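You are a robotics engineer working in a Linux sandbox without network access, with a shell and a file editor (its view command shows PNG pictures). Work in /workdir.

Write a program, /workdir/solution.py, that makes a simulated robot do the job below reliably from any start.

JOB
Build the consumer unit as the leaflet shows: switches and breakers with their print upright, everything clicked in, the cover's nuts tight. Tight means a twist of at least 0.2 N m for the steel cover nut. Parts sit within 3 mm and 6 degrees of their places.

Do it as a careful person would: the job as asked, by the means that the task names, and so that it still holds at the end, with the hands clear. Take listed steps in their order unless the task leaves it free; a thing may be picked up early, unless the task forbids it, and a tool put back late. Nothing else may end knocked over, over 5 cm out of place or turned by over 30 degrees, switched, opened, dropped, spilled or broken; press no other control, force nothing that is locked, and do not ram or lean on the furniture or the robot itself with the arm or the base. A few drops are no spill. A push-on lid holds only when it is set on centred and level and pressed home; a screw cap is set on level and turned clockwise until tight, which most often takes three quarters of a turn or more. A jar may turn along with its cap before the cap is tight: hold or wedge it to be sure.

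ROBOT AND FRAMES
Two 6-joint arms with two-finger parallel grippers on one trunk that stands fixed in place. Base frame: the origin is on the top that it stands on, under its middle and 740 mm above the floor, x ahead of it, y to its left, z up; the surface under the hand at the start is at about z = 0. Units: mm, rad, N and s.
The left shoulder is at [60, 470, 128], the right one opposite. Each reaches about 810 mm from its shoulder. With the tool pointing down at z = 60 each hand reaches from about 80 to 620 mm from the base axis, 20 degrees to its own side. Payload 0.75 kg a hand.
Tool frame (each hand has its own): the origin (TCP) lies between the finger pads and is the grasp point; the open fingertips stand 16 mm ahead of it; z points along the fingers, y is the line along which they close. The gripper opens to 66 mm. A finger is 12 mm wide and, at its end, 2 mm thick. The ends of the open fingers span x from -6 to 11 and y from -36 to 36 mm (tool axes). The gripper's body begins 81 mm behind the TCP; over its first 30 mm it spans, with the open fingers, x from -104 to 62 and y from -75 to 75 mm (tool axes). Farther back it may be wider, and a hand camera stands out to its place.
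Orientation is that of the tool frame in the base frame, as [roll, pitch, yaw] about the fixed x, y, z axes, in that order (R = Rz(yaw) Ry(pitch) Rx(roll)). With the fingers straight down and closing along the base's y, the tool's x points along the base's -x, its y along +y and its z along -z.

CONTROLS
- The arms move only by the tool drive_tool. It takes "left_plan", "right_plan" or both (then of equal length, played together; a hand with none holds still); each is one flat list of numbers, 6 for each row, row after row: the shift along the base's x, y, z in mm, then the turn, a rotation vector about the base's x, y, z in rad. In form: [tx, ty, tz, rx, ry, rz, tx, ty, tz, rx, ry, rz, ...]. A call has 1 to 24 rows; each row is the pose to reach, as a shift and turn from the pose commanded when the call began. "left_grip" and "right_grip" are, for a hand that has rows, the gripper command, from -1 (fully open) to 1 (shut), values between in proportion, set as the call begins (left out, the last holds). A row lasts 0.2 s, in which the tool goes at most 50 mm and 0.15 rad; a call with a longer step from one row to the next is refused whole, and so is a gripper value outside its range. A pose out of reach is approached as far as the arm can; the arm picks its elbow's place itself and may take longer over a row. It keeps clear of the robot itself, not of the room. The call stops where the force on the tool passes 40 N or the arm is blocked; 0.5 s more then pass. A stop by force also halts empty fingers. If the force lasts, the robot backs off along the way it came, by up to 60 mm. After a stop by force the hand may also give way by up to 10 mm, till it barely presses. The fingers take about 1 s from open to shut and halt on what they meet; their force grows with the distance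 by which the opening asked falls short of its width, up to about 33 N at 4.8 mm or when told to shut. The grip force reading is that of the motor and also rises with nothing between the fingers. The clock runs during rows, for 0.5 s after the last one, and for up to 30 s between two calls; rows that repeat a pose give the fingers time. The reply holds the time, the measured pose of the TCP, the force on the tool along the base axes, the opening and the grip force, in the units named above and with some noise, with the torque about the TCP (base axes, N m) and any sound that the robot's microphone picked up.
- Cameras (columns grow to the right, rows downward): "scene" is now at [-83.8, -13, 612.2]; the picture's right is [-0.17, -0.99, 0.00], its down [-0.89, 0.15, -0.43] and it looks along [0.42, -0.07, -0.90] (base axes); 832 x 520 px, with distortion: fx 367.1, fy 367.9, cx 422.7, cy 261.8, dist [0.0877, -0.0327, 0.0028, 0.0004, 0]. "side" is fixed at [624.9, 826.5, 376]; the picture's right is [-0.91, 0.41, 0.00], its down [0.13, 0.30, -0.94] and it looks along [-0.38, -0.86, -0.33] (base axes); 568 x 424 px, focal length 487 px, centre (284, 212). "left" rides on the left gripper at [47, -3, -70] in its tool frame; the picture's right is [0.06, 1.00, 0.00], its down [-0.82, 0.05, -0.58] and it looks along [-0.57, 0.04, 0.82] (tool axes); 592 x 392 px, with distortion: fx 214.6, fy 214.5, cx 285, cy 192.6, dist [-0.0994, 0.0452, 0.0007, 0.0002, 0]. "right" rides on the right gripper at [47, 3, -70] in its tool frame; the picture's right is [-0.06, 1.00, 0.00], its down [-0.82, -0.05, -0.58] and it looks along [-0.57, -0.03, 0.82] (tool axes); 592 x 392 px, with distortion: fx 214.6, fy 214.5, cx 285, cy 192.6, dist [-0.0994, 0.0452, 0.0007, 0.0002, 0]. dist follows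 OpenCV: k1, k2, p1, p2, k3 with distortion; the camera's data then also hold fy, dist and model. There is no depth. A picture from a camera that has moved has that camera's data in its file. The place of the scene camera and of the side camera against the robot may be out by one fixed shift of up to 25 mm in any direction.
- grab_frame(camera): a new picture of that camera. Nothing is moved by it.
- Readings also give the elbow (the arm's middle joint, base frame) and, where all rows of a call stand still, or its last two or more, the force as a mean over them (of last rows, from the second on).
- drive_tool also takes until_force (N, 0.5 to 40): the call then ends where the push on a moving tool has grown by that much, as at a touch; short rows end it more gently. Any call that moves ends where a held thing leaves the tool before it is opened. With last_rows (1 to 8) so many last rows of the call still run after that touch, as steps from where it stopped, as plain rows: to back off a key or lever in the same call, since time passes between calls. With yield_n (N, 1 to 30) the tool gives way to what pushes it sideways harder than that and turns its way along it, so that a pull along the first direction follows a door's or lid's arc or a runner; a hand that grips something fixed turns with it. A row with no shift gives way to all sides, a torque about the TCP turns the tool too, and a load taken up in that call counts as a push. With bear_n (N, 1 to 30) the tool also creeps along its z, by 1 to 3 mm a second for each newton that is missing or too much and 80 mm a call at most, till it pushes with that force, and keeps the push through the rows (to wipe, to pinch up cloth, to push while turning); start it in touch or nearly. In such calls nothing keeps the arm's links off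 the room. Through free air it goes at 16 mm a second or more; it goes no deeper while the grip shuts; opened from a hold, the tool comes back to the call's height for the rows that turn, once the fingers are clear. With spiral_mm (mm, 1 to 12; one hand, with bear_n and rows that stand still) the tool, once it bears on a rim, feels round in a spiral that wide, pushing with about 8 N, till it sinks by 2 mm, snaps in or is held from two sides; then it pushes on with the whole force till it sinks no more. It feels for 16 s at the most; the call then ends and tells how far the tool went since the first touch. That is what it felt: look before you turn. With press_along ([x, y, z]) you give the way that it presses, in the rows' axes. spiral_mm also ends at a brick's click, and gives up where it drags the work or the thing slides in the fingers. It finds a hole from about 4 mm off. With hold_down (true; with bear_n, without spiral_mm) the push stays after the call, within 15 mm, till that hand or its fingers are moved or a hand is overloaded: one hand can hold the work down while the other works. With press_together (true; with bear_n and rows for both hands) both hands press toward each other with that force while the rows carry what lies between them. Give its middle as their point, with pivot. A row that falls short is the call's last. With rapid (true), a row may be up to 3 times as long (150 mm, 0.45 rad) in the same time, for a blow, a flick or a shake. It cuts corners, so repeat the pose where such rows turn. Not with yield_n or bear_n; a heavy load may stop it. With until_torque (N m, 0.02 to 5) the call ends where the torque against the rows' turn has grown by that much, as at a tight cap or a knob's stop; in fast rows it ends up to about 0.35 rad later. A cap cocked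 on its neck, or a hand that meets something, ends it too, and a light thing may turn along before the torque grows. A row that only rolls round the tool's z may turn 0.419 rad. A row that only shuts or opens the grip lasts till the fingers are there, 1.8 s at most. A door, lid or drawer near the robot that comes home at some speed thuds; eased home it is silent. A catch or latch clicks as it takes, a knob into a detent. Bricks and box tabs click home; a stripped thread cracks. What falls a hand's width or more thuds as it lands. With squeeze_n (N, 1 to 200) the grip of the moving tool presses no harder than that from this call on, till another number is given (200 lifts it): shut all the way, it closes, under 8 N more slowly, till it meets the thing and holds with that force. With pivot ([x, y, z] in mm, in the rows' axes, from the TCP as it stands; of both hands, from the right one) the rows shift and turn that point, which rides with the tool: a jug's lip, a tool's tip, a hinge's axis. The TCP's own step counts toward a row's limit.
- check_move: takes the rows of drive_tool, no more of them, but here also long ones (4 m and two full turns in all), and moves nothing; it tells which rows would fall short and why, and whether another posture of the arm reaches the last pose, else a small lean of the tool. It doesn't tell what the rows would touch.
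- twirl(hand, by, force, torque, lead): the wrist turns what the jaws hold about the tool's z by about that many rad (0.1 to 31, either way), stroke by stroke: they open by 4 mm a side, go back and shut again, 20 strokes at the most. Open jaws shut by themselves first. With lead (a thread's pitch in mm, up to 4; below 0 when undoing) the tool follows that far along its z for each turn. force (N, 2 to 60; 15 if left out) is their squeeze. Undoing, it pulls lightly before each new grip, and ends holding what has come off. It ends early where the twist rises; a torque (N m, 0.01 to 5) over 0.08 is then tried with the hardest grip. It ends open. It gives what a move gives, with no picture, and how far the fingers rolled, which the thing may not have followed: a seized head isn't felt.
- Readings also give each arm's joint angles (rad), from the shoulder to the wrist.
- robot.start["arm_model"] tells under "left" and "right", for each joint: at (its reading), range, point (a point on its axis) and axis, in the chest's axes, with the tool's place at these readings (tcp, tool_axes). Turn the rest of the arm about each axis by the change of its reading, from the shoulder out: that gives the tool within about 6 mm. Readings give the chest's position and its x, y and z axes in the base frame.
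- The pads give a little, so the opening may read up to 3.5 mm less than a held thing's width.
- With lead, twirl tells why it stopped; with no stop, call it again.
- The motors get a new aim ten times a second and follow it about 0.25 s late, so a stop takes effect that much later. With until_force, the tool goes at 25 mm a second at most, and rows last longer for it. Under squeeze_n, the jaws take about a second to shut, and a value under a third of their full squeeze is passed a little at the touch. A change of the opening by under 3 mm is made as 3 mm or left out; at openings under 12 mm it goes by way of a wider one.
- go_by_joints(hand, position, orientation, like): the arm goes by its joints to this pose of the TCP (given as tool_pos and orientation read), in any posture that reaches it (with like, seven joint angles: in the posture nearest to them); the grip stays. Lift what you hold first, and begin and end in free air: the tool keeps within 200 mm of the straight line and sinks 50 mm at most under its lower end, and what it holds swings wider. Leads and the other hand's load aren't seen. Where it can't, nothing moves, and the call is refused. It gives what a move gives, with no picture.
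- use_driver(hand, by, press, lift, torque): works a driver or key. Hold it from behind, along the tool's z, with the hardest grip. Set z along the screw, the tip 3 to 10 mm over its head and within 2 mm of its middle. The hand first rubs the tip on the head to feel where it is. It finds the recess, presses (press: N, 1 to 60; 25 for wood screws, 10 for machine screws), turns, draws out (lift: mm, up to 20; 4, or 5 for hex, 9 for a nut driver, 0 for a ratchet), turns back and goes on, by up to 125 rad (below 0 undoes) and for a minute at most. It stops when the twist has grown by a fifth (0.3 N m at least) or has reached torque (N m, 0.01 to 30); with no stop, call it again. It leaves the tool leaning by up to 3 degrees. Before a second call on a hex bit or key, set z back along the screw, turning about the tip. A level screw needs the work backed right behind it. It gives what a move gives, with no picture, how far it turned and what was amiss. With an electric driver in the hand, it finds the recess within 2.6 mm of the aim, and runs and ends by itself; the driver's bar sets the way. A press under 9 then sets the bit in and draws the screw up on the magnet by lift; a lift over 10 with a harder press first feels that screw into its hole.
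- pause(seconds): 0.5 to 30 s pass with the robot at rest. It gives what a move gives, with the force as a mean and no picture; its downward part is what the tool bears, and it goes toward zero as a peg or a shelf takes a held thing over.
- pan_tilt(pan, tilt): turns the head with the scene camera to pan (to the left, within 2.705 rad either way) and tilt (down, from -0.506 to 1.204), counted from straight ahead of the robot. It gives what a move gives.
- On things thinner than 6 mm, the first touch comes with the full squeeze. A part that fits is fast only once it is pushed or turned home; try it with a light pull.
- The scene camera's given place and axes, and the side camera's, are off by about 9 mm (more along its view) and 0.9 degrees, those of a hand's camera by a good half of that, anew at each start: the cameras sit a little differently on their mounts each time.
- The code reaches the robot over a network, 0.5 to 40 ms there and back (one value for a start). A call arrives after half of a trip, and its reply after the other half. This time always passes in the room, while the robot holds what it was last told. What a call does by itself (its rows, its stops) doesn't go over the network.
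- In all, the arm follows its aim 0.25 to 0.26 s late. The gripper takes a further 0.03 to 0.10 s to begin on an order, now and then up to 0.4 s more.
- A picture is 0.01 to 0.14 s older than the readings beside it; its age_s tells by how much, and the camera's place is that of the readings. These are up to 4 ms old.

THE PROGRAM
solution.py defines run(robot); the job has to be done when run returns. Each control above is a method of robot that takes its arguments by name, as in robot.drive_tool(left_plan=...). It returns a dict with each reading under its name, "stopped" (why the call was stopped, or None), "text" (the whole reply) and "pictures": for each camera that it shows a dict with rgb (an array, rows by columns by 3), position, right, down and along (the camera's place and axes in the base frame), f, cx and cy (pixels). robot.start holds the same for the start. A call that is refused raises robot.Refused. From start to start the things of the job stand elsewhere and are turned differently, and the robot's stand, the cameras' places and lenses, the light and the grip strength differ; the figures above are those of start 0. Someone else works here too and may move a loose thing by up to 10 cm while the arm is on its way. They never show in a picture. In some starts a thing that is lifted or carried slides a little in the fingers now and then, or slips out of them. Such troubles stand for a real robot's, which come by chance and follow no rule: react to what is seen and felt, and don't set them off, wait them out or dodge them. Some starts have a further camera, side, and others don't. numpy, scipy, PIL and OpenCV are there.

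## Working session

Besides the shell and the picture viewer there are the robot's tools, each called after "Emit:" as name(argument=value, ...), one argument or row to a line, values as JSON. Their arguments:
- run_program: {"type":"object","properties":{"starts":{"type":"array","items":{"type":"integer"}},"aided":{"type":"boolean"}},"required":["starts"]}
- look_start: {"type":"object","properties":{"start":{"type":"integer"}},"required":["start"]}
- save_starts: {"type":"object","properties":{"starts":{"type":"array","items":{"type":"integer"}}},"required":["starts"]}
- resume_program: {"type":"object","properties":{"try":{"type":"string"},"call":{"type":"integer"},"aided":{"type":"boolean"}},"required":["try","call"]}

Start 0 reads:
t: 0.0
left_tool_pos: [341.1, 241.8, 242.9]
left_orientation: [3.129, -0.016, 3.138]
left_force: [0.5, 0.6, 0.3]
left_ft_torque: [0.03, 0.0, -0.02]
left_gripper_width: 66.0
left_grasp_force: 0.0
left_joint angles: [0.682, 0.024, 0.0, 1.494, 0.0, 1.646, 0.679]
left_elbow: [112.0, 427.8, 426.8]
right_tool_pos: [286.4, -30.7, 269.9]
right_orientation: [-3.122, -0.011, -3.135]
right_force: [1.1, -0.2, -0.2]
right_ft_torque: [0.0, -0.01, 0.05]
right_gripper_width: 66.0
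right_grasp_force: 0.0
right_joint angles: [1.094, 0.707, 0.0, 0.332, 0.0, 2.126, 1.086]
right_elbow: [170.1, -257.0, 317.0]
chest position: [0.0, 0.0, 128.3]
chest axes: [[1.0, -0.0002, 0.0], [0.0002, 1.0, 0.0], [0.0, 0.0, 1.0]]
head pan, tilt: [-0.169, 1.129]
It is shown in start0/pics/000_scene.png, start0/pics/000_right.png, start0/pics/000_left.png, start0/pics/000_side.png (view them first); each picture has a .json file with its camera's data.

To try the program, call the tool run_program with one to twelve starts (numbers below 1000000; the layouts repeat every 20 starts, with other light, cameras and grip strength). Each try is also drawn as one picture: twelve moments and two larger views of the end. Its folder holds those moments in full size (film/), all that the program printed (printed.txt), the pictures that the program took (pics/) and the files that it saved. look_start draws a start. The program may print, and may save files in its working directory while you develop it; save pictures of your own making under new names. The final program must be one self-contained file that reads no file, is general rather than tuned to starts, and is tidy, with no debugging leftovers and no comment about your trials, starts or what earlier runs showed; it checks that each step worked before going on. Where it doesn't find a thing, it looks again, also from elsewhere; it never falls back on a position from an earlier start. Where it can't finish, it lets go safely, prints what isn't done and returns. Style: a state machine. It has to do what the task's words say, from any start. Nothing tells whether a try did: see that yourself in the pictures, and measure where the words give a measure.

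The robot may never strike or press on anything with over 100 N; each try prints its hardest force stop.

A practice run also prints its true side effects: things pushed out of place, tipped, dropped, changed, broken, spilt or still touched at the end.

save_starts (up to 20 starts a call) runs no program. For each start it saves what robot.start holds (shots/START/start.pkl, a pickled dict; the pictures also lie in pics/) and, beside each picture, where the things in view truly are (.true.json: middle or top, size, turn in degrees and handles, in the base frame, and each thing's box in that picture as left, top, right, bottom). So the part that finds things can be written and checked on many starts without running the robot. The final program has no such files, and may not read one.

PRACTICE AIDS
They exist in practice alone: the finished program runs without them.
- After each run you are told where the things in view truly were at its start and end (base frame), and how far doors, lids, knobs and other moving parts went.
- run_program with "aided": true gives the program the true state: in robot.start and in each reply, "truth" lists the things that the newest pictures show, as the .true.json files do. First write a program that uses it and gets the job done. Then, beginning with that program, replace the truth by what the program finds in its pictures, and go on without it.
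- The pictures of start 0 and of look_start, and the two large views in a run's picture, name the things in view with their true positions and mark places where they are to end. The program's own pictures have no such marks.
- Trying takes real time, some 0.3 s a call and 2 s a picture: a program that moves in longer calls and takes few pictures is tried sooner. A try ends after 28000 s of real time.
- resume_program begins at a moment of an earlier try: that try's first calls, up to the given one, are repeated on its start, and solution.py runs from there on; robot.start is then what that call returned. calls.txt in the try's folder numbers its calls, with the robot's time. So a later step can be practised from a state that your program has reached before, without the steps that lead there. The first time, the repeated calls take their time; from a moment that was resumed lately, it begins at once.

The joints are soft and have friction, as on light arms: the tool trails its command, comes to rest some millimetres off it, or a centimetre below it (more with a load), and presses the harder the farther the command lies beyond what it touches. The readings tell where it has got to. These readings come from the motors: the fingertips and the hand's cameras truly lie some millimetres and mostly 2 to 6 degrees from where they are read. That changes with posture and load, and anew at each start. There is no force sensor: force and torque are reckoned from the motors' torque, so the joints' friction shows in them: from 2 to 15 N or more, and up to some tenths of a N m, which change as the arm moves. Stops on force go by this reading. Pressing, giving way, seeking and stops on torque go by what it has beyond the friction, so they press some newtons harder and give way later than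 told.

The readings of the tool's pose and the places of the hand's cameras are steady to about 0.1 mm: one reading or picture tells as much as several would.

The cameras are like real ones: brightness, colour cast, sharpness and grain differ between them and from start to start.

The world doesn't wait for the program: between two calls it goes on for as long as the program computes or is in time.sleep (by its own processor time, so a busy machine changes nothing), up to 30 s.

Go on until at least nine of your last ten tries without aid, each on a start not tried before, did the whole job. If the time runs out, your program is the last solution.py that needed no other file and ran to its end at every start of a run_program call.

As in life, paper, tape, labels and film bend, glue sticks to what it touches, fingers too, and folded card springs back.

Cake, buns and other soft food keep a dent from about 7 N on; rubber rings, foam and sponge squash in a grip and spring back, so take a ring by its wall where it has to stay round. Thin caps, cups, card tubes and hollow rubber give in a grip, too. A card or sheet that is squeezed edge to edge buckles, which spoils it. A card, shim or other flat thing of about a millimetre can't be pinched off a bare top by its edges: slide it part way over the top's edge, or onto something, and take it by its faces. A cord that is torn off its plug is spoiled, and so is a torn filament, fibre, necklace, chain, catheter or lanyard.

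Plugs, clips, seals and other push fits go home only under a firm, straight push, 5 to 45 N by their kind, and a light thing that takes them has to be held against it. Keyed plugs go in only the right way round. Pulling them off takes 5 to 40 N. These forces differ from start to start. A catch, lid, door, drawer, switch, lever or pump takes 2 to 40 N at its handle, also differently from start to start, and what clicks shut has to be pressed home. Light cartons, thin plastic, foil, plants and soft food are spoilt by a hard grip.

```bash
cd /workdir && ls -laR . | head -50 && cat start0/pics/*.json && nproc && free -g && python3 --version
```

```text
.:
total 16
drwxr-xr-x  4 agent agent 4096 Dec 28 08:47 .
drwxr-xr-x 22 root  root  4096 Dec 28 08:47 ..
drwxr-xr-x  2 agent agent 4096 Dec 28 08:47 pics
drwxr-xr-x  3 agent agent 4096 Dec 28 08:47 start0

./pics:
total 8
drwxr-xr-x 2 agent agent 4096 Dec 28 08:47 .
drwxr-xr-x 4 agent agent 4096 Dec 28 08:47 ..

./start0:
total 12
drwxr-xr-x 3 agent agent 4096 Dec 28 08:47 .
drwxr-xr-x 4 agent agent 4096 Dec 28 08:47 ..
drwxr-xr-x 2 agent agent 4096 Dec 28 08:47 pics

./start0/pics:
total 1712
drwxr-xr-x 2 agent agent   4096 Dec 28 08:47 .
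drwxr-xr-x 3 agent agent   4096 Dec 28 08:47 ..
-rw-r--r-- 1 agent agent    271 Jan  1  1970 000_left.json
-rw-r--r-- 1 agent agent 333279 Jan  1  1970 000_left.png
-rw-r--r-- 1 agent agent    274 Jan  1  1970 000_right.json
-rw-r--r-- 1 agent agent 387135 Jan  1  1970 000_right.png
-rw-r--r-- 1 agent agent    273 Jan  1  1970 000_scene.json
-rw-r--r-- 1 agent agent 590223 Jan  1  1970 000_scene.png
-rw-r--r-- 1 agent agent    193 Jan  1  1970 000_side.json
-rw-r--r-- 1 agent agent 408382 Jan  1  1970 000_side.png
{"position": [294.5, 237.2, 313.4], "right": [-0.056, 0.9984, 0.0115], "down": [0.8259, 0.0398, 0.5625], "along": [0.5611, 0.041, -0.8267], "f": 214.6, "cx": 285.0, "cy": 192.6, "fy": 214.5, "dist": [-0.0994, 0.0452, 0.0007, 0.0002, 0], "model": "radial", "age_s": 0.047}{"position": [240.3, -27.6, 339.6], "right": [0.0525, 0.9984, -0.0228], "down": [0.8228, -0.0303, 0.5675], "along": [0.5659, -0.0485, -0.823], "f": 214.6, "cx": 285.0, "cy": 192.6, "fy": 214.5, "dist": [-0.0994, 0.0452, 0.0007, 0.0002, 0], "model": "radial", "age_s": 0.055}{"position": [-83.8, -13.0, 612.2], "right": [-0.1684, -0.9857, 0.0], "down": [-0.8909, 0.1522, -0.428], "along": [0.4219, -0.0721, -0.9038], "f": 367.1, "cx": 422.7, "cy": 261.8, "fy": 367.9, "dist": [0.0877, -0.0327, 0.0028, 0.0004, 0], "model": "radial", "age_s": 0.043}{"position": [624.9, 826.5, 376.0], "right": [-0.9133, 0.4073, 0.0], "down": [0.1333, 0.299, -0.9449], "along": [-0.3848, -0.863, -0.3274], "f": 486.7, "cx": 284.0, "cy": 212.0, "age_s": 0.028}2
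               total        used        free      shared  buff/cache   available
Mem:               3           0           3           0           0           3
Swap:              0           0           0
Python 3.13.15
```

View /workdir/start0/pics/000_scene.png

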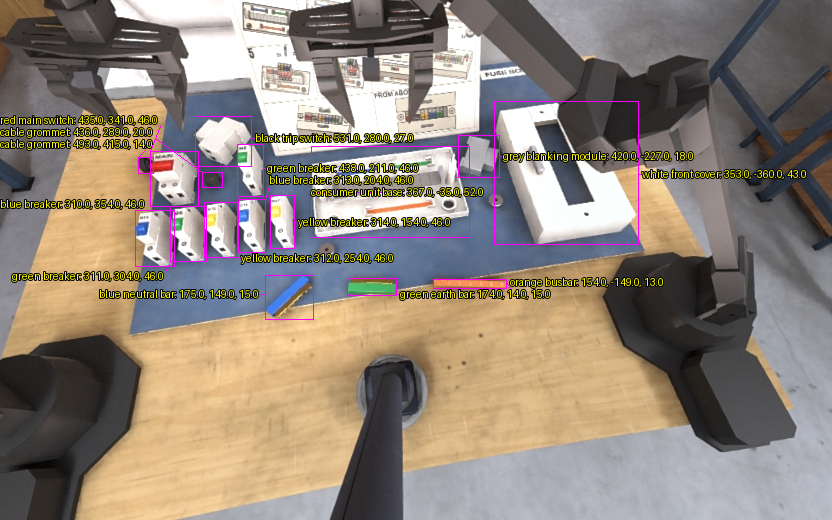

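View /workdir/start0/pics/000_right.png

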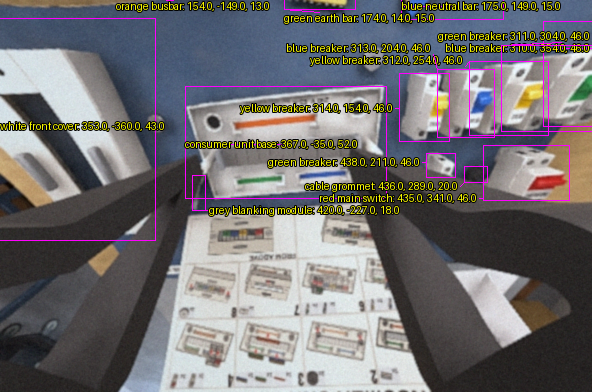

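View /workdir/start0/pics/000_left.png

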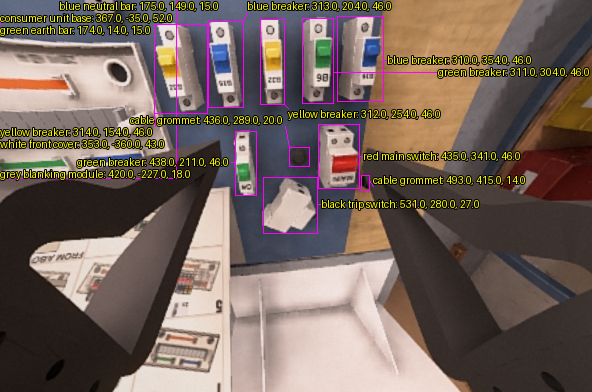

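View /workdir/start0/pics/000_side.png

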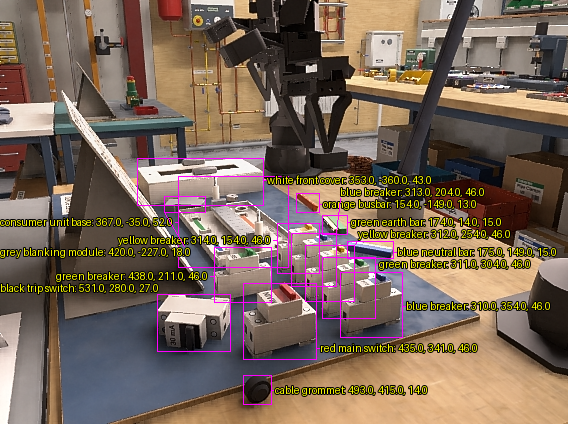

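Emit:
save_starts(
  starts=[0,1,2,3,4,5,6,7,8,9,10,11,12,13,14,15,16,17,18,19],
)

```text
shots/0: start.pkl, pics/000_scene.true.json, pics/000_right.true.json, pics/000_left.true.json, pics/000_side.true.json
shots/1: start.pkl, pics/000_scene.true.json, pics/000_right.true.json, pics/000_left.true.json, pics/000_side.true.json
shots/2: start.pkl, pics/000_scene.true.json, pics/000_right.true.json, pics/000_left.true.json, pics/000_side.true.json
shots/3: start.pkl, pics/000_scene.true.json, pics/000_right.true.json, pics/000_left.true.json, pics/000_side.true.json
shots/4: start.pkl, pics/000_scene.true.json, pics/000_right.true.json, pics/000_left.true.json, pics/000_side.true.json
shots/5: start.pkl, pics/000_scene.true.json, pics/000_right.true.json, pics/000_left.true.json, pics/000_side.true.json
shots/6: start.pkl, pics/000_scene.true.json, pics/000_right.true.json, pics/000_left.true.json, pics/000_side.true.json
shots/7: start.pkl, pics/000_scene.true.json, pics/000_right.true.json, pics/000_left.true.json, pics/000_side.true.json
shots/8: start.pkl, pics/000_scene.true.json, pics/000_right.true.json, pics/000_left.true.json, pics/000_side.true.json
shots/9: start.pkl, pics/000_scene.true.json, pics/000_right.true.json, pics/000_left.true.json, pics/000_side.true.json
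shots/10: start.pkl, pics/000_scene.true.json, pics/000_right.true.json, pics/000_left.true.json, pics/000_side.true.json
shots/11: start.pkl, pics/000_scene.true.json, pics/000_right.true.json, pics/000_left.true.json, pics/000_side.true.json
shots/12: start.pkl, pics/000_scene.true.json, pics/000_right.true.json, pics/000_left.true.json, pics/000_side.true.json
shots/13: start.pkl, pics/000_scene.true.json, pics/000_right.true.json, pics/000_left.true.json, pics/000_side.true.json
shots/14: start.pkl, pics/000_scene.true.json, pics/000_right.true.json, pics/000_left.true.json, pics/000_side.true.json
shots/15: start.pkl, pics/000_scene.true.json, pics/000_right.true.json, pics/000_left.true.json, pics/000_side.true.json
shots/16: start.pkl, pics/000_scene.true.json, pics/000_right.true.json, pics/000_left.true.json, pics/000_side.true.json
shots/17: start.pkl, pics/000_scene.true.json, pics/000_right.true.json, pics/000_left.true.json, pics/000_side.true.json
shots/18: start.pkl, pics/000_scene.true.json, pics/000_right.true.json, pics/000_left.true.json, pics/000_side.true.json
shots/19: start.pkl, pics/000_scene.true.json, pics/000_right.true.json, pics/000_left.true.json, pics/000_side.true.json
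```

```bash
cd /workdir && ls shots/0 shots/0/pics && cat shots/0/pics/000_scene.true.json && python3 -c "
import pickle
s=pickle.load(open('shots/0/start.pkl','rb'))
for k,v in s.items():
    if k=='pictures':
        for c,p in v.items(): print(c,{a:(b if a!='rgb' else b.shape) for a,b in p.items()})
    else: print(k,':',v)
"; pip list 2>/dev/null
```

```text
shots/0:
pics
start.pkl

shots/0/pics:
000_left.json
000_left.png
000_left.true.json
000_right.json
000_right.png
000_right.true.json
000_scene.json
000_scene.png
000_scene.true.json
000_side.json
000_side.png
000_side.true.json
{"time_s": 0.0, "things": [{"name": "consumer unit base", "centre": [367.0, -35.0, 52.0], "size": [280.0, 160.0, 85.0], "yaw": -89.0, "tilt": 0, "foot_top_z": [9.0, 94.0], "box": [311, 146, 469, 237]}, {"name": "orange busbar", "centre": [154.0, -149.0, 13.0], "size": [124.0, 12.0, 14.0], "yaw": -99.0, "tilt": 20, "foot_top_z": [0.0, 25.0], "box": [433, 279, 506, 288]}, {"name": "white front cover", "centre": [353.0, -360.0, 43.0], "size": [280.0, 160.0, 68.0], "yaw": 1.0, "tilt": 0, "foot_top_z": [9.0, 77.0], "box": [494, 101, 638, 244]}, {"name": "cable grommet", "centre": [493.0, 415.0, 14.0], "size": [28.0, 28.0, 21.0], "yaw": -176.0, "tilt": 90, "foot_top_z": [-3.0, 30.0], "box": [138, 157, 153, 173]}, {"name": "cable grommet", "centre": [436.0, 289.0, 20.0], "size": [28.0, 28.0, 21.0], "yaw": 113.0, "tilt": 0, "foot_top_z": [9.0, 30.0], "box": [202, 172, 222, 187]}, {"name": "blue neutral bar", "centre": [175.0, 149.0, 15.0], "size": [80.0, 12.0, 25.0], "yaw": -49.0, "tilt": 90, "foot_top_z": [9.0, 21.0], "box": [265, 275, 313, 319]}, {"name": "green earth bar", "centre": [174.0, 14.0, 15.0], "size": [80.0, 12.0, 25.0], "yaw": 79.0, "tilt": 90, "foot_top_z": [9.0, 21.0], "box": [347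, 278, 396, 295]}, {"name": "red main switch", "centre": [435.0, 341.0, 46.0], "size": [35.0, 82.0, 74.0], "yaw": -89.0, "tilt": 0, "foot_top_z": [9.0, 83.0], "box": [150, 151, 198, 206]}, {"name": "black trip switch", "centre": [531.0, 280.0, 27.0], "size": [35.0, 82.0, 74.0], "yaw": 68.0, "tilt": 90, "foot_top_z": [9.0, 44.0], "box": [195, 116, 251, 166]}, {"name": "yellow breaker", "centre": [312.0, 254.0, 46.0], "size": [17.0, 82.0, 74.0], "yaw": -89.0, "tilt": 0, "foot_top_z": [9.0, 83.0], "box": [204, 202, 237, 257]}, {"name": "yellow breaker", "centre": [314.0, 154.0, 46.0], "size": [17.0, 82.0, 74.0], "yaw": -89.0, "tilt": 0, "foot_top_z": [9.0, 83.0], "box": [270, 195, 294, 248]}, {"name": "blue breaker", "centre": [310.0, 354.0, 46.0], "size": [17.0, 82.0, 74.0], "yaw": -89.0, "tilt": 0, "foot_top_z": [9.0, 83.0], "box": [135, 210, 174, 266]}, {"name": "blue breaker", "centre": [313.0, 204.0, 46.0], "size": [17.0, 82.0, 74.0], "yaw": -89.0, "tilt": 0, "foot_top_z": [9.0, 83.0], "box": [238, 199, 265, 252]}, {"name": "green breaker", "centre": [311.0, 304.0, 46.0], "size": [17.0, 82.0, 74.0], "yaw": -89.0, "tilt": 0, "foot_top_z": [9.0, 83.0], "box": [170, 206, 206, 261]}, {"name": "green breaker", "centre": [438.0, 211.0, 46.0], "size": [17.0, 82.0, 74.0], "yaw": -89.0, "tilt": 0, "foot_top_z": [9.0, 83.0], "box": [237, 144, 263, 196]}, {"name": "grey blanking module", "centre": [420.0, -227.0, 18.0], "size": [17.0, 82.0, 66.0], "yaw": -128.0, "tilt": 90, "foot_top_z": [9.0, 26.0], "box": [458, 135, 499, 177]}]}stopped : None
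text : t: 0.0
left_tool_pos: [341.1, 241.8, 242.9]
left_orientation: [3.129, -0.016, 3.138]
left_force: [0.5, 0.6, 0.3]
left_ft_torque: [0.03, 0.0, -0.02]
left_gripper_width: 66.0
left_grasp_force: 0.0
left_joint angles: [0.682, 0.024, 0.0, 1.494, 0.0, 1.646, 0.679]
left_elbow: [112.0, 427.8, 426.8]
right_tool_pos: [286.4, -30.7, 269.9]
right_orientation: [-3.122, -0.011, -3.135]
right_force: [1.1, -0.2, -0.2]
right_ft_torque: [0.0, -0.01, 0.05]
right_gripper_width: 66.0
right_grasp_force: 0.0
right_joint angles: [1.094, 0.707, 0.0, 0.332, 0.0, 2.126, 1.086]
right_elbow: [170.1, -257.0, 317.0]
chest position: [0.0, 0.0, 128.3]
chest axes: [[1.0, -0.0002, 0.0], [0.0002, 1.0, 0.0], [0.0, 0.0, 1.0]]
head pan, tilt: [-0.169, 1.129]
t : 0.0
left_tool_pos : [341.1, 241.8, 242.9]
left_orientation : [3.129, -0.016, 3.138]
left_force : [0.5, 0.6, 0.3]
left_ft_torque : [0.03, 0.0, -0.02]
left_gripper_width : 66.0
left_grasp_force : 0.0
left_joint angles : [0.682, 0.024, 0.0, 1.494, 0.0, 1.646, 0.679]
left_elbow : [112.0, 427.8, 426.8]
right_tool_pos : [286.4, -30.7, 269.9]
right_orientation : [-3.122, -0.011, -3.135]
right_force : [1.1, -0.2, -0.2]
right_ft_torque : [0.0, -0.01, 0.05]
right_gripper_width : 66.0
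right_grasp_force : 0.0
right_joint angles : [1.094, 0.707, 0.0, 0.332, 0.0, 2.126, 1.086]
right_elbow : [170.1, -257.0, 317.0]
chest position : [0.0, 0.0, 128.3]
chest axes : [[1.0, -0.0002, 0.0], [0.0002, 1.0, 0.0], [0.0, 0.0, 1.0]]
head pan, tilt : [-0.169, 1.129]
scene {'position': array([-83.8, -13. , 612.2]), 'right': array([-0.1684, -0.9857,  0.    ]), 'down': array([-0.8909,  0.1522, -0.428 ]), 'along': array([ 0.4219, -0.0721, -0.9038]), 'f': 367.1, 'cx': 422.7, 'cy': 261.8, 'fy': 367.9, 'dist': array([ 0.0877, -0.0327,  0.0028,  0.0004,  0.    ]), 'model': 'radial', 'age_s': 0.043, 'rgb': (520, 832, 3)}
right {'position': array([240.3, -27.6, 339.6]), 'right': array([ 0.0525,  0.9984, -0.0228]), 'down': array([ 0.8228, -0.0303,  0.5675]), 'along': array([ 0.5659, -0.0485, -0.823 ]), 'f': 214.6, 'cx': 285.0, 'cy': 192.6, 'fy': 214.5, 'dist': array([-0.0994,  0.0452,  0.0007,  0.0002,  0.    ]), 'model': 'radial', 'age_s': 0.055, 'rgb': (392, 592, 3)}
left {'position': array([294.5, 237.2, 313.4]), 'right': array([-0.056 ,  0.9984,  0.0115]), 'down': array([0.8259, 0.0398, 0.5625]), 'along': array([ 0.5611,  0.041 , -0.8267]), 'f': 214.6, 'cx': 285.0, 'cy': 192.6, 'fy': 214.5, 'dist': array([-0.0994,  0.0452,  0.0007,  0.0002,  0.    ]), 'model': 'radial', 'age_s': 0.047, 'rgb': (392, 592, 3)}
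side {'position': array([624.9, 826.5, 376. ]), 'right': array([-0.9133,  0.4073,  0.    ]), 'down': array([ 0.1333,  0.299 , -0.9449]), 'along': array([-0.3848, -0.863 , -0.3274]), 'f': 486.7, 'cx': 284.0, 'cy': 212.0, 'age_s': 0.028, 'rgb': (424, 568, 3)}
arm_model : {'left': {'at': [0.68155, 0.02356, 0.0, 1.49383, 0.0, 1.64497, 0.67823], 'range': [[-3.05433, 3.05433], [-1.81514, 1.22173], [0.0, 0.0], [0.03491, 3.10669], [-3.05433, 3.05433], [-1.8326, 2.19911], [-3.05433, 3.05433]], 'point': [[60.0, 470.0, -48.0], [60.0, 470.0, 0.0], [60.0, 470.0, 0.0], [111.7, 428.0, 298.5], [266.8, 302.2, 309.2], [344.4, 239.3, 314.6], [342.7, 240.7, 209.8]], 'axis': [[0.0, 0.0, -1.0], [0.63, 0.7766, 0.0], [0.0, 0.0, 0.0], [0.63, 0.7766, 0.0], [-0.7755, 0.6291, -0.0534], [0.63, 0.7766, 0.0], [0.0162, -0.0131, 0.9998]], 'slides': [False, False, False, False, False, False, False], 'tcp': [341.2, 241.9, 114.9], 'tool_axes': [[-0.9999, 0.0024, 0.0154], [0.0026, 0.9999, 0.0131], [-0.0154, 0.0131, -0.9998]]}, 'right': {'at': [1.09485, 0.70703, 0.0, 0.33179, 0.00052, 2.12511, 1.08629], 'range': [[-3.05433, 3.05433], [-1.81514, 1.22173], [0.0, 0.0], [0.03491, 3.10669], [-3.05433, 3.05433], [-1.8326, 2.19911], [-3.05433, 3.05433]], 'point': [[60.0, -470.0, -48.0], [60.0, -470.0, 0.0], [60.0, -470.0, 0.0], [170.0, -256.5, 189.4], [249.0, -103.3, 290.9], [288.5, -26.7, 341.6], [287.4, -28.8, 236.9]], 'axis': [[0.0, 0.0, 1.0], [-0.8889, 0.4582, 0.0], [0.0, 0.0, 0.0], [-0.8889, 0.4582, 0.0], [0.3949, 0.7661, 0.5071], [-0.889, 0.4579, 0.0005], [-0.0107, -0.0197, -0.9997]], 'slides': [False, False, False, False, False, False, False], 'tcp': [286.4, -30.6, 141.9], 'tool_axes': [[-0.9999, -0.008, 0.01], [-0.0082, 0.9998, -0.0196], [-0.0099, -0.0197, -0.9998]]}}
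```

View /workdir/shots/0/pics/000_scene.png

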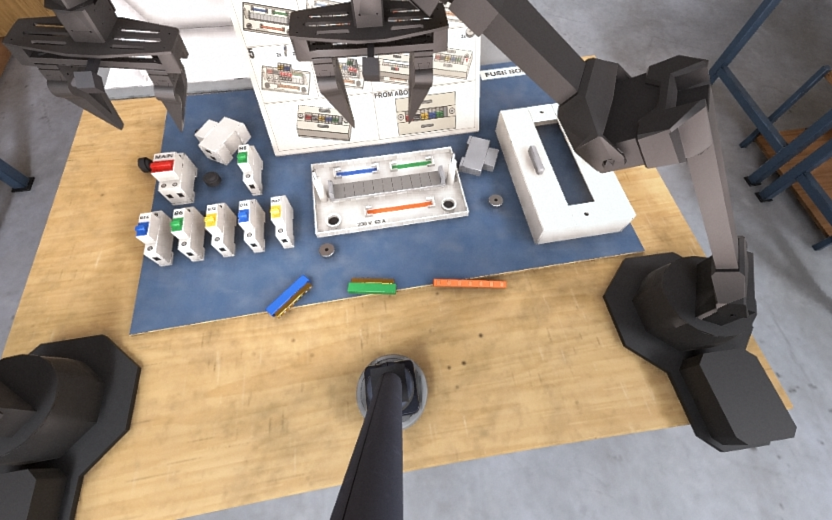

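```bash
cd /workdir && mkdir -p tmp && python3 -c "
from PIL import Image
for k in range(4):
    im=Image.new('RGB',(832*2,400*3))
    for i in range(6):
        n=k*6+i
        if n<20:
            im.paste(Image.open(f'shots/{n}/pics/000_scene.png').crop((0,0,832,400)),((i%2)*832,(i//2)*400))
    im.save(f'tmp/m{k}.png')
"
python3 -c "
import json,glob
for n in range(20):
    th={}
    for f in glob.glob(f'shots/{n}/pics/*.true.json'):
        for t in json.load(open(f))['things']:
            th[(t['name'],tuple(t.get('centre',[])))]=t
    print('--- start',n)
    for k in sorted(th):
        t=th[k]; print('  ',t['name'],t.get('centre'),t['size'],t['yaw'],t['tilt'],t['foot_top_z'], {a:b for a,b in t.items() if a not in ('name','centre','size','yaw','tilt','foot_top_z','box')} or '')
" > tmp/truth.txt; head -80 tmp/truth.txt
```

```text
--- start 0
   black trip switch [531.0, 280.0, 27.0] [35.0, 82.0, 74.0] 68.0 90 [9.0, 44.0] 
   blue breaker [310.0, 354.0, 46.0] [17.0, 82.0, 74.0] -89.0 0 [9.0, 83.0] 
   blue breaker [313.0, 204.0, 46.0] [17.0, 82.0, 74.0] -89.0 0 [9.0, 83.0] 
   blue neutral bar [175.0, 149.0, 15.0] [80.0, 12.0, 25.0] -49.0 90 [9.0, 21.0] 
   cable grommet [436.0, 289.0, 20.0] [28.0, 28.0, 21.0] 113.0 0 [9.0, 30.0] 
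   cable grommet [493.0, 415.0, 14.0] [28.0, 28.0, 21.0] -176.0 90 [-3.0, 30.0] 
   consumer unit base [367.0, -35.0, 52.0] [280.0, 160.0, 85.0] -89.0 0 [9.0, 94.0] 
   green breaker [311.0, 304.0, 46.0] [17.0, 82.0, 74.0] -89.0 0 [9.0, 83.0] 
   green breaker [438.0, 211.0, 46.0] [17.0, 82.0, 74.0] -89.0 0 [9.0, 83.0] 
   green earth bar [174.0, 14.0, 15.0] [80.0, 12.0, 25.0] 79.0 90 [9.0, 21.0] 
   grey blanking module [420.0, -227.0, 18.0] [17.0, 82.0, 66.0] -128.0 90 [9.0, 26.0] 
   orange busbar [154.0, -149.0, 13.0] [124.0, 12.0, 14.0] -99.0 20 [0.0, 25.0] 
   red main switch [435.0, 341.0, 46.0] [35.0, 82.0, 74.0] -89.0 0 [9.0, 83.0] 
   white front cover [353.0, -360.0, 43.0] [280.0, 160.0, 68.0] 1.0 0 [9.0, 77.0] 
   yellow breaker [312.0, 254.0, 46.0] [17.0, 82.0, 74.0] -89.0 0 [9.0, 83.0] 
   yellow breaker [314.0, 154.0, 46.0] [17.0, 82.0, 74.0] -89.0 0 [9.0, 83.0] 
--- start 1
   black trip switch [288.0, 385.0, 25.0] [35.0, 82.0, 74.0] 89.0 89 [0.0, 50.0] 
   blue breaker [362.0, 181.0, 46.0] [17.0, 82.0, 74.0] -91.0 0 [9.0, 83.0] 
   blue breaker [365.0, 331.0, 46.0] [17.0, 82.0, 74.0] -91.0 0 [9.0, 83.0] 
   blue neutral bar [196.0, 66.0, 13.0] [80.0, 12.0, 25.0] 156.0 86 [0.0, 27.0] 
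   cable grommet [242.0, 238.0, 20.0] [28.0, 28.0, 21.0] -144.0 0 [9.0, 30.0] 
   cable grommet [578.0, 180.0, 20.0] [28.0, 28.0, 21.0] -42.0 0 [9.0, 30.0] 
   consumer unit base [409.0, -60.0, 52.0] [280.0, 160.0, 85.0] -91.0 0 [9.0, 94.0] 
   green breaker [364.0, 281.0, 46.0] [17.0, 82.0, 74.0] -91.0 0 [9.0, 83.0] 
   green breaker [487.0, 184.0, 46.0] [17.0, 82.0, 74.0] -91.0 0 [9.0, 83.0] 
   green earth bar [202.0, -194.0, 15.0] [80.0, 12.0, 25.0] -107.0 90 [9.0, 21.0] 
   grey blanking module [406.0, -245.0, 42.0] [17.0, 82.0, 66.0] -91.0 0 [9.0, 75.0] 
   orange busbar [255.0, -33.0, 16.0] [124.0, 12.0, 14.0] -35.0 0 [9.0, 23.0] 
   red main switch [565.0, 261.0, 27.0] [35.0, 82.0, 74.0] 90.0 90 [9.0, 44.0] 
   white front cover [328.0, -436.0, 43.0] [280.0, 160.0, 68.0] -135.0 0 [9.0, 77.0] 
   yellow breaker [362.0, 131.0, 46.0] [17.0, 82.0, 74.0] -91.0 0 [9.0, 83.0] 
   yellow breaker [363.0, 231.0, 46.0] [17.0, 82.0, 74.0] -91.0 0 [9.0, 83.0] 
--- start 2
   black trip switch [566.0, 231.0, 27.0] [35.0, 82.0, 74.0] 8.0 90 [9.0, 44.0] 
   blue breaker [363.0, 187.0, 46.0] [17.0, 82.0, 74.0] -91.0 0 [9.0, 83.0] 
   blue breaker [366.0, 337.0, 46.0] [17.0, 82.0, 74.0] -91.0 0 [9.0, 83.0] 
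   blue neutral bar [197.0, 285.0, 12.0] [80.0, 12.0, 25.0] -67.0 104 [-2.0, 25.0] 
   cable grommet [290.0, 338.0, 20.0] [28.0, 28.0, 21.0] 75.0 0 [9.0, 30.0] 
   cable grommet [615.0, 391.0, 14.0] [28.0, 28.0, 21.0] 179.0 90 [-5.0, 34.0] 
   consumer unit base [409.0, -53.0, 52.0] [280.0, 160.0, 85.0] -91.0 0 [9.0, 94.0] 
   green breaker [365.0, 287.0, 46.0] [17.0, 82.0, 74.0] -91.0 0 [9.0, 83.0] 
   green breaker [489.0, 190.0, 46.0] [17.0, 82.0, 74.0] -91.0 0 [9.0, 83.0] 
   green earth bar [189.0, 100.0, 12.0] [80.0, 12.0, 25.0] -34.0 95 [-1.0, 25.0] 
   grey blanking module [406.0, -238.0, 42.0] [17.0, 82.0, 66.0] -91.0 0 [9.0, 75.0] 
   orange busbar [223.0, -138.0, 16.0] [124.0, 12.0, 14.0] 169.0 0 [9.0, 23.0] 
   red main switch [465.0, 380.0, 26.0] [35.0, 82.0, 74.0] 89.0 82 [0.0, 53.0] 
   white front cover [400.0, -464.0, 43.0] [280.0, 160.0, 68.0] 108.0 0 [9.0, 77.0] 
   yellow breaker [363.0, 137.0, 46.0] [17.0, 82.0, 74.0] -91.0 0 [9.0, 83.0] 
   yellow breaker [364.0, 237.0, 46.0] [17.0, 82.0, 74.0] -91.0 0 [9.0, 83.0] 
--- start 3
   black trip switch [240.0, 326.0, 27.0] [35.0, 82.0, 74.0] -174.0 90 [9.0, 44.0] 
   blue breaker [372.0, 177.0, 46.0] [17.0, 82.0, 74.0] -91.0 0 [9.0, 83.0] 
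   blue breaker [374.0, 327.0, 46.0] [17.0, 82.0, 74.0] -91.0 0 [9.0, 83.0] 
   blue neutral bar [207.0, -30.0, 14.0] [80.0, 12.0, 25.0] 30.0 85 [0.0, 27.0] 
   cable grommet [306.0, 355.0, 20.0] [28.0, 28.0, 21.0] 89.0 0 [9.0, 30.0] 
   cable grommet [542.0, 242.0, 20.0] [28.0, 28.0, 21.0] 4.0 0 [9.0, 30.0] 
   consumer unit base [419.0, -64.0, 52.0] [280.0, 160.0, 85.0] -91.0 0 [9.0, 94.0] 
   green breaker [373.0, 277.0, 46.0] [17.0, 82.0, 74.0] -91.0 0 [9.0, 83.0] 
   green breaker [497.0, 180.0, 46.0] [17.0, 82.0, 74.0] -91.0 0 [9.0, 83.0] 
   green earth bar [230.0, 73.0, 15.0] [80.0, 12.0, 25.0] 166.0 90 [9.0, 21.0] 
   grey blanking module [220.0, -108.0, 18.0] [17.0, 82.0, 66.0] 175.0 90 [9.0, 26.0] 
   orange busbar [215.0, -228.0, 16.0] [124.0, 12.0, 14.0] 39.0 0 [9.0, 23.0] 
   red main switch [205.0, 229.0, 25.0] [35.0, 82.0, 74.0] 177.0 78 [0.0, 50.0] 
   white front cover [410.0, -366.0, 43.0] [280.0, 160.0, 68.0] 95.0 0 [9.0, 77.0] 
   yellow breaker [371.0, 127.0, 46.0] [17.0, 82.0, 74.0] -91.0 0 [9.0, 83.0] 
   yellow breaker [372.0, 227.0, 46.0] [17.0, 82.0, 74.0] -91.0 0 [9.0, 83.0] 
--- start 4
   black trip switch [422.0, 482.0, 27.0] [35.0, 82.0, 74.0] 87.0 90 [9.0, 44.0] 
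   blue breaker [316.0, 292.0, 46.0] [17.0, 82.0, 74.0] -91.0 0 [9.0, 83.0] 
   blue breaker [318.0, 442.0, 46.0] [17.0, 82.0, 74.0] -91.0 0 [9.0, 83.0] 
   blue neutral bar [151.0, -21.0, 14.0] [80.0, 12.0, 25.0] 44.0 82 [0.0, 27.0] 
   cable grommet [137.0, 165.0, 14.0] [28.0, 28.0, 21.0] -83.0 90 [-6.0, 33.0] 
   cable grommet [190.0, 225.0, 20.0] [28.0, 28.0, 21.0] 33.0 0 [9.0, 30.0] 
   consumer unit base [363.0, 52.0, 52.0] [280.0, 160.0, 85.0] -91.0 0 [9.0, 94.0] 
   green breaker [318.0, 392.0, 46.0] [17.0, 82.0, 74.0] -91.0 0 [9.0, 83.0] 
   green breaker [441.0, 296.0, 46.0] [17.0, 82.0, 74.0] -91.0 0 [9.0, 83.0] 
   green earth bar [168.0, 63.0, 15.0] [80.0, 12.0, 25.0] 175.0 90 [9.0, 21.0] 
   grey blanking module [393.0, -150.0, 18.0] [17.0, 82.0, 66.0] -110.0 90 [9.0, 26.0] 
```

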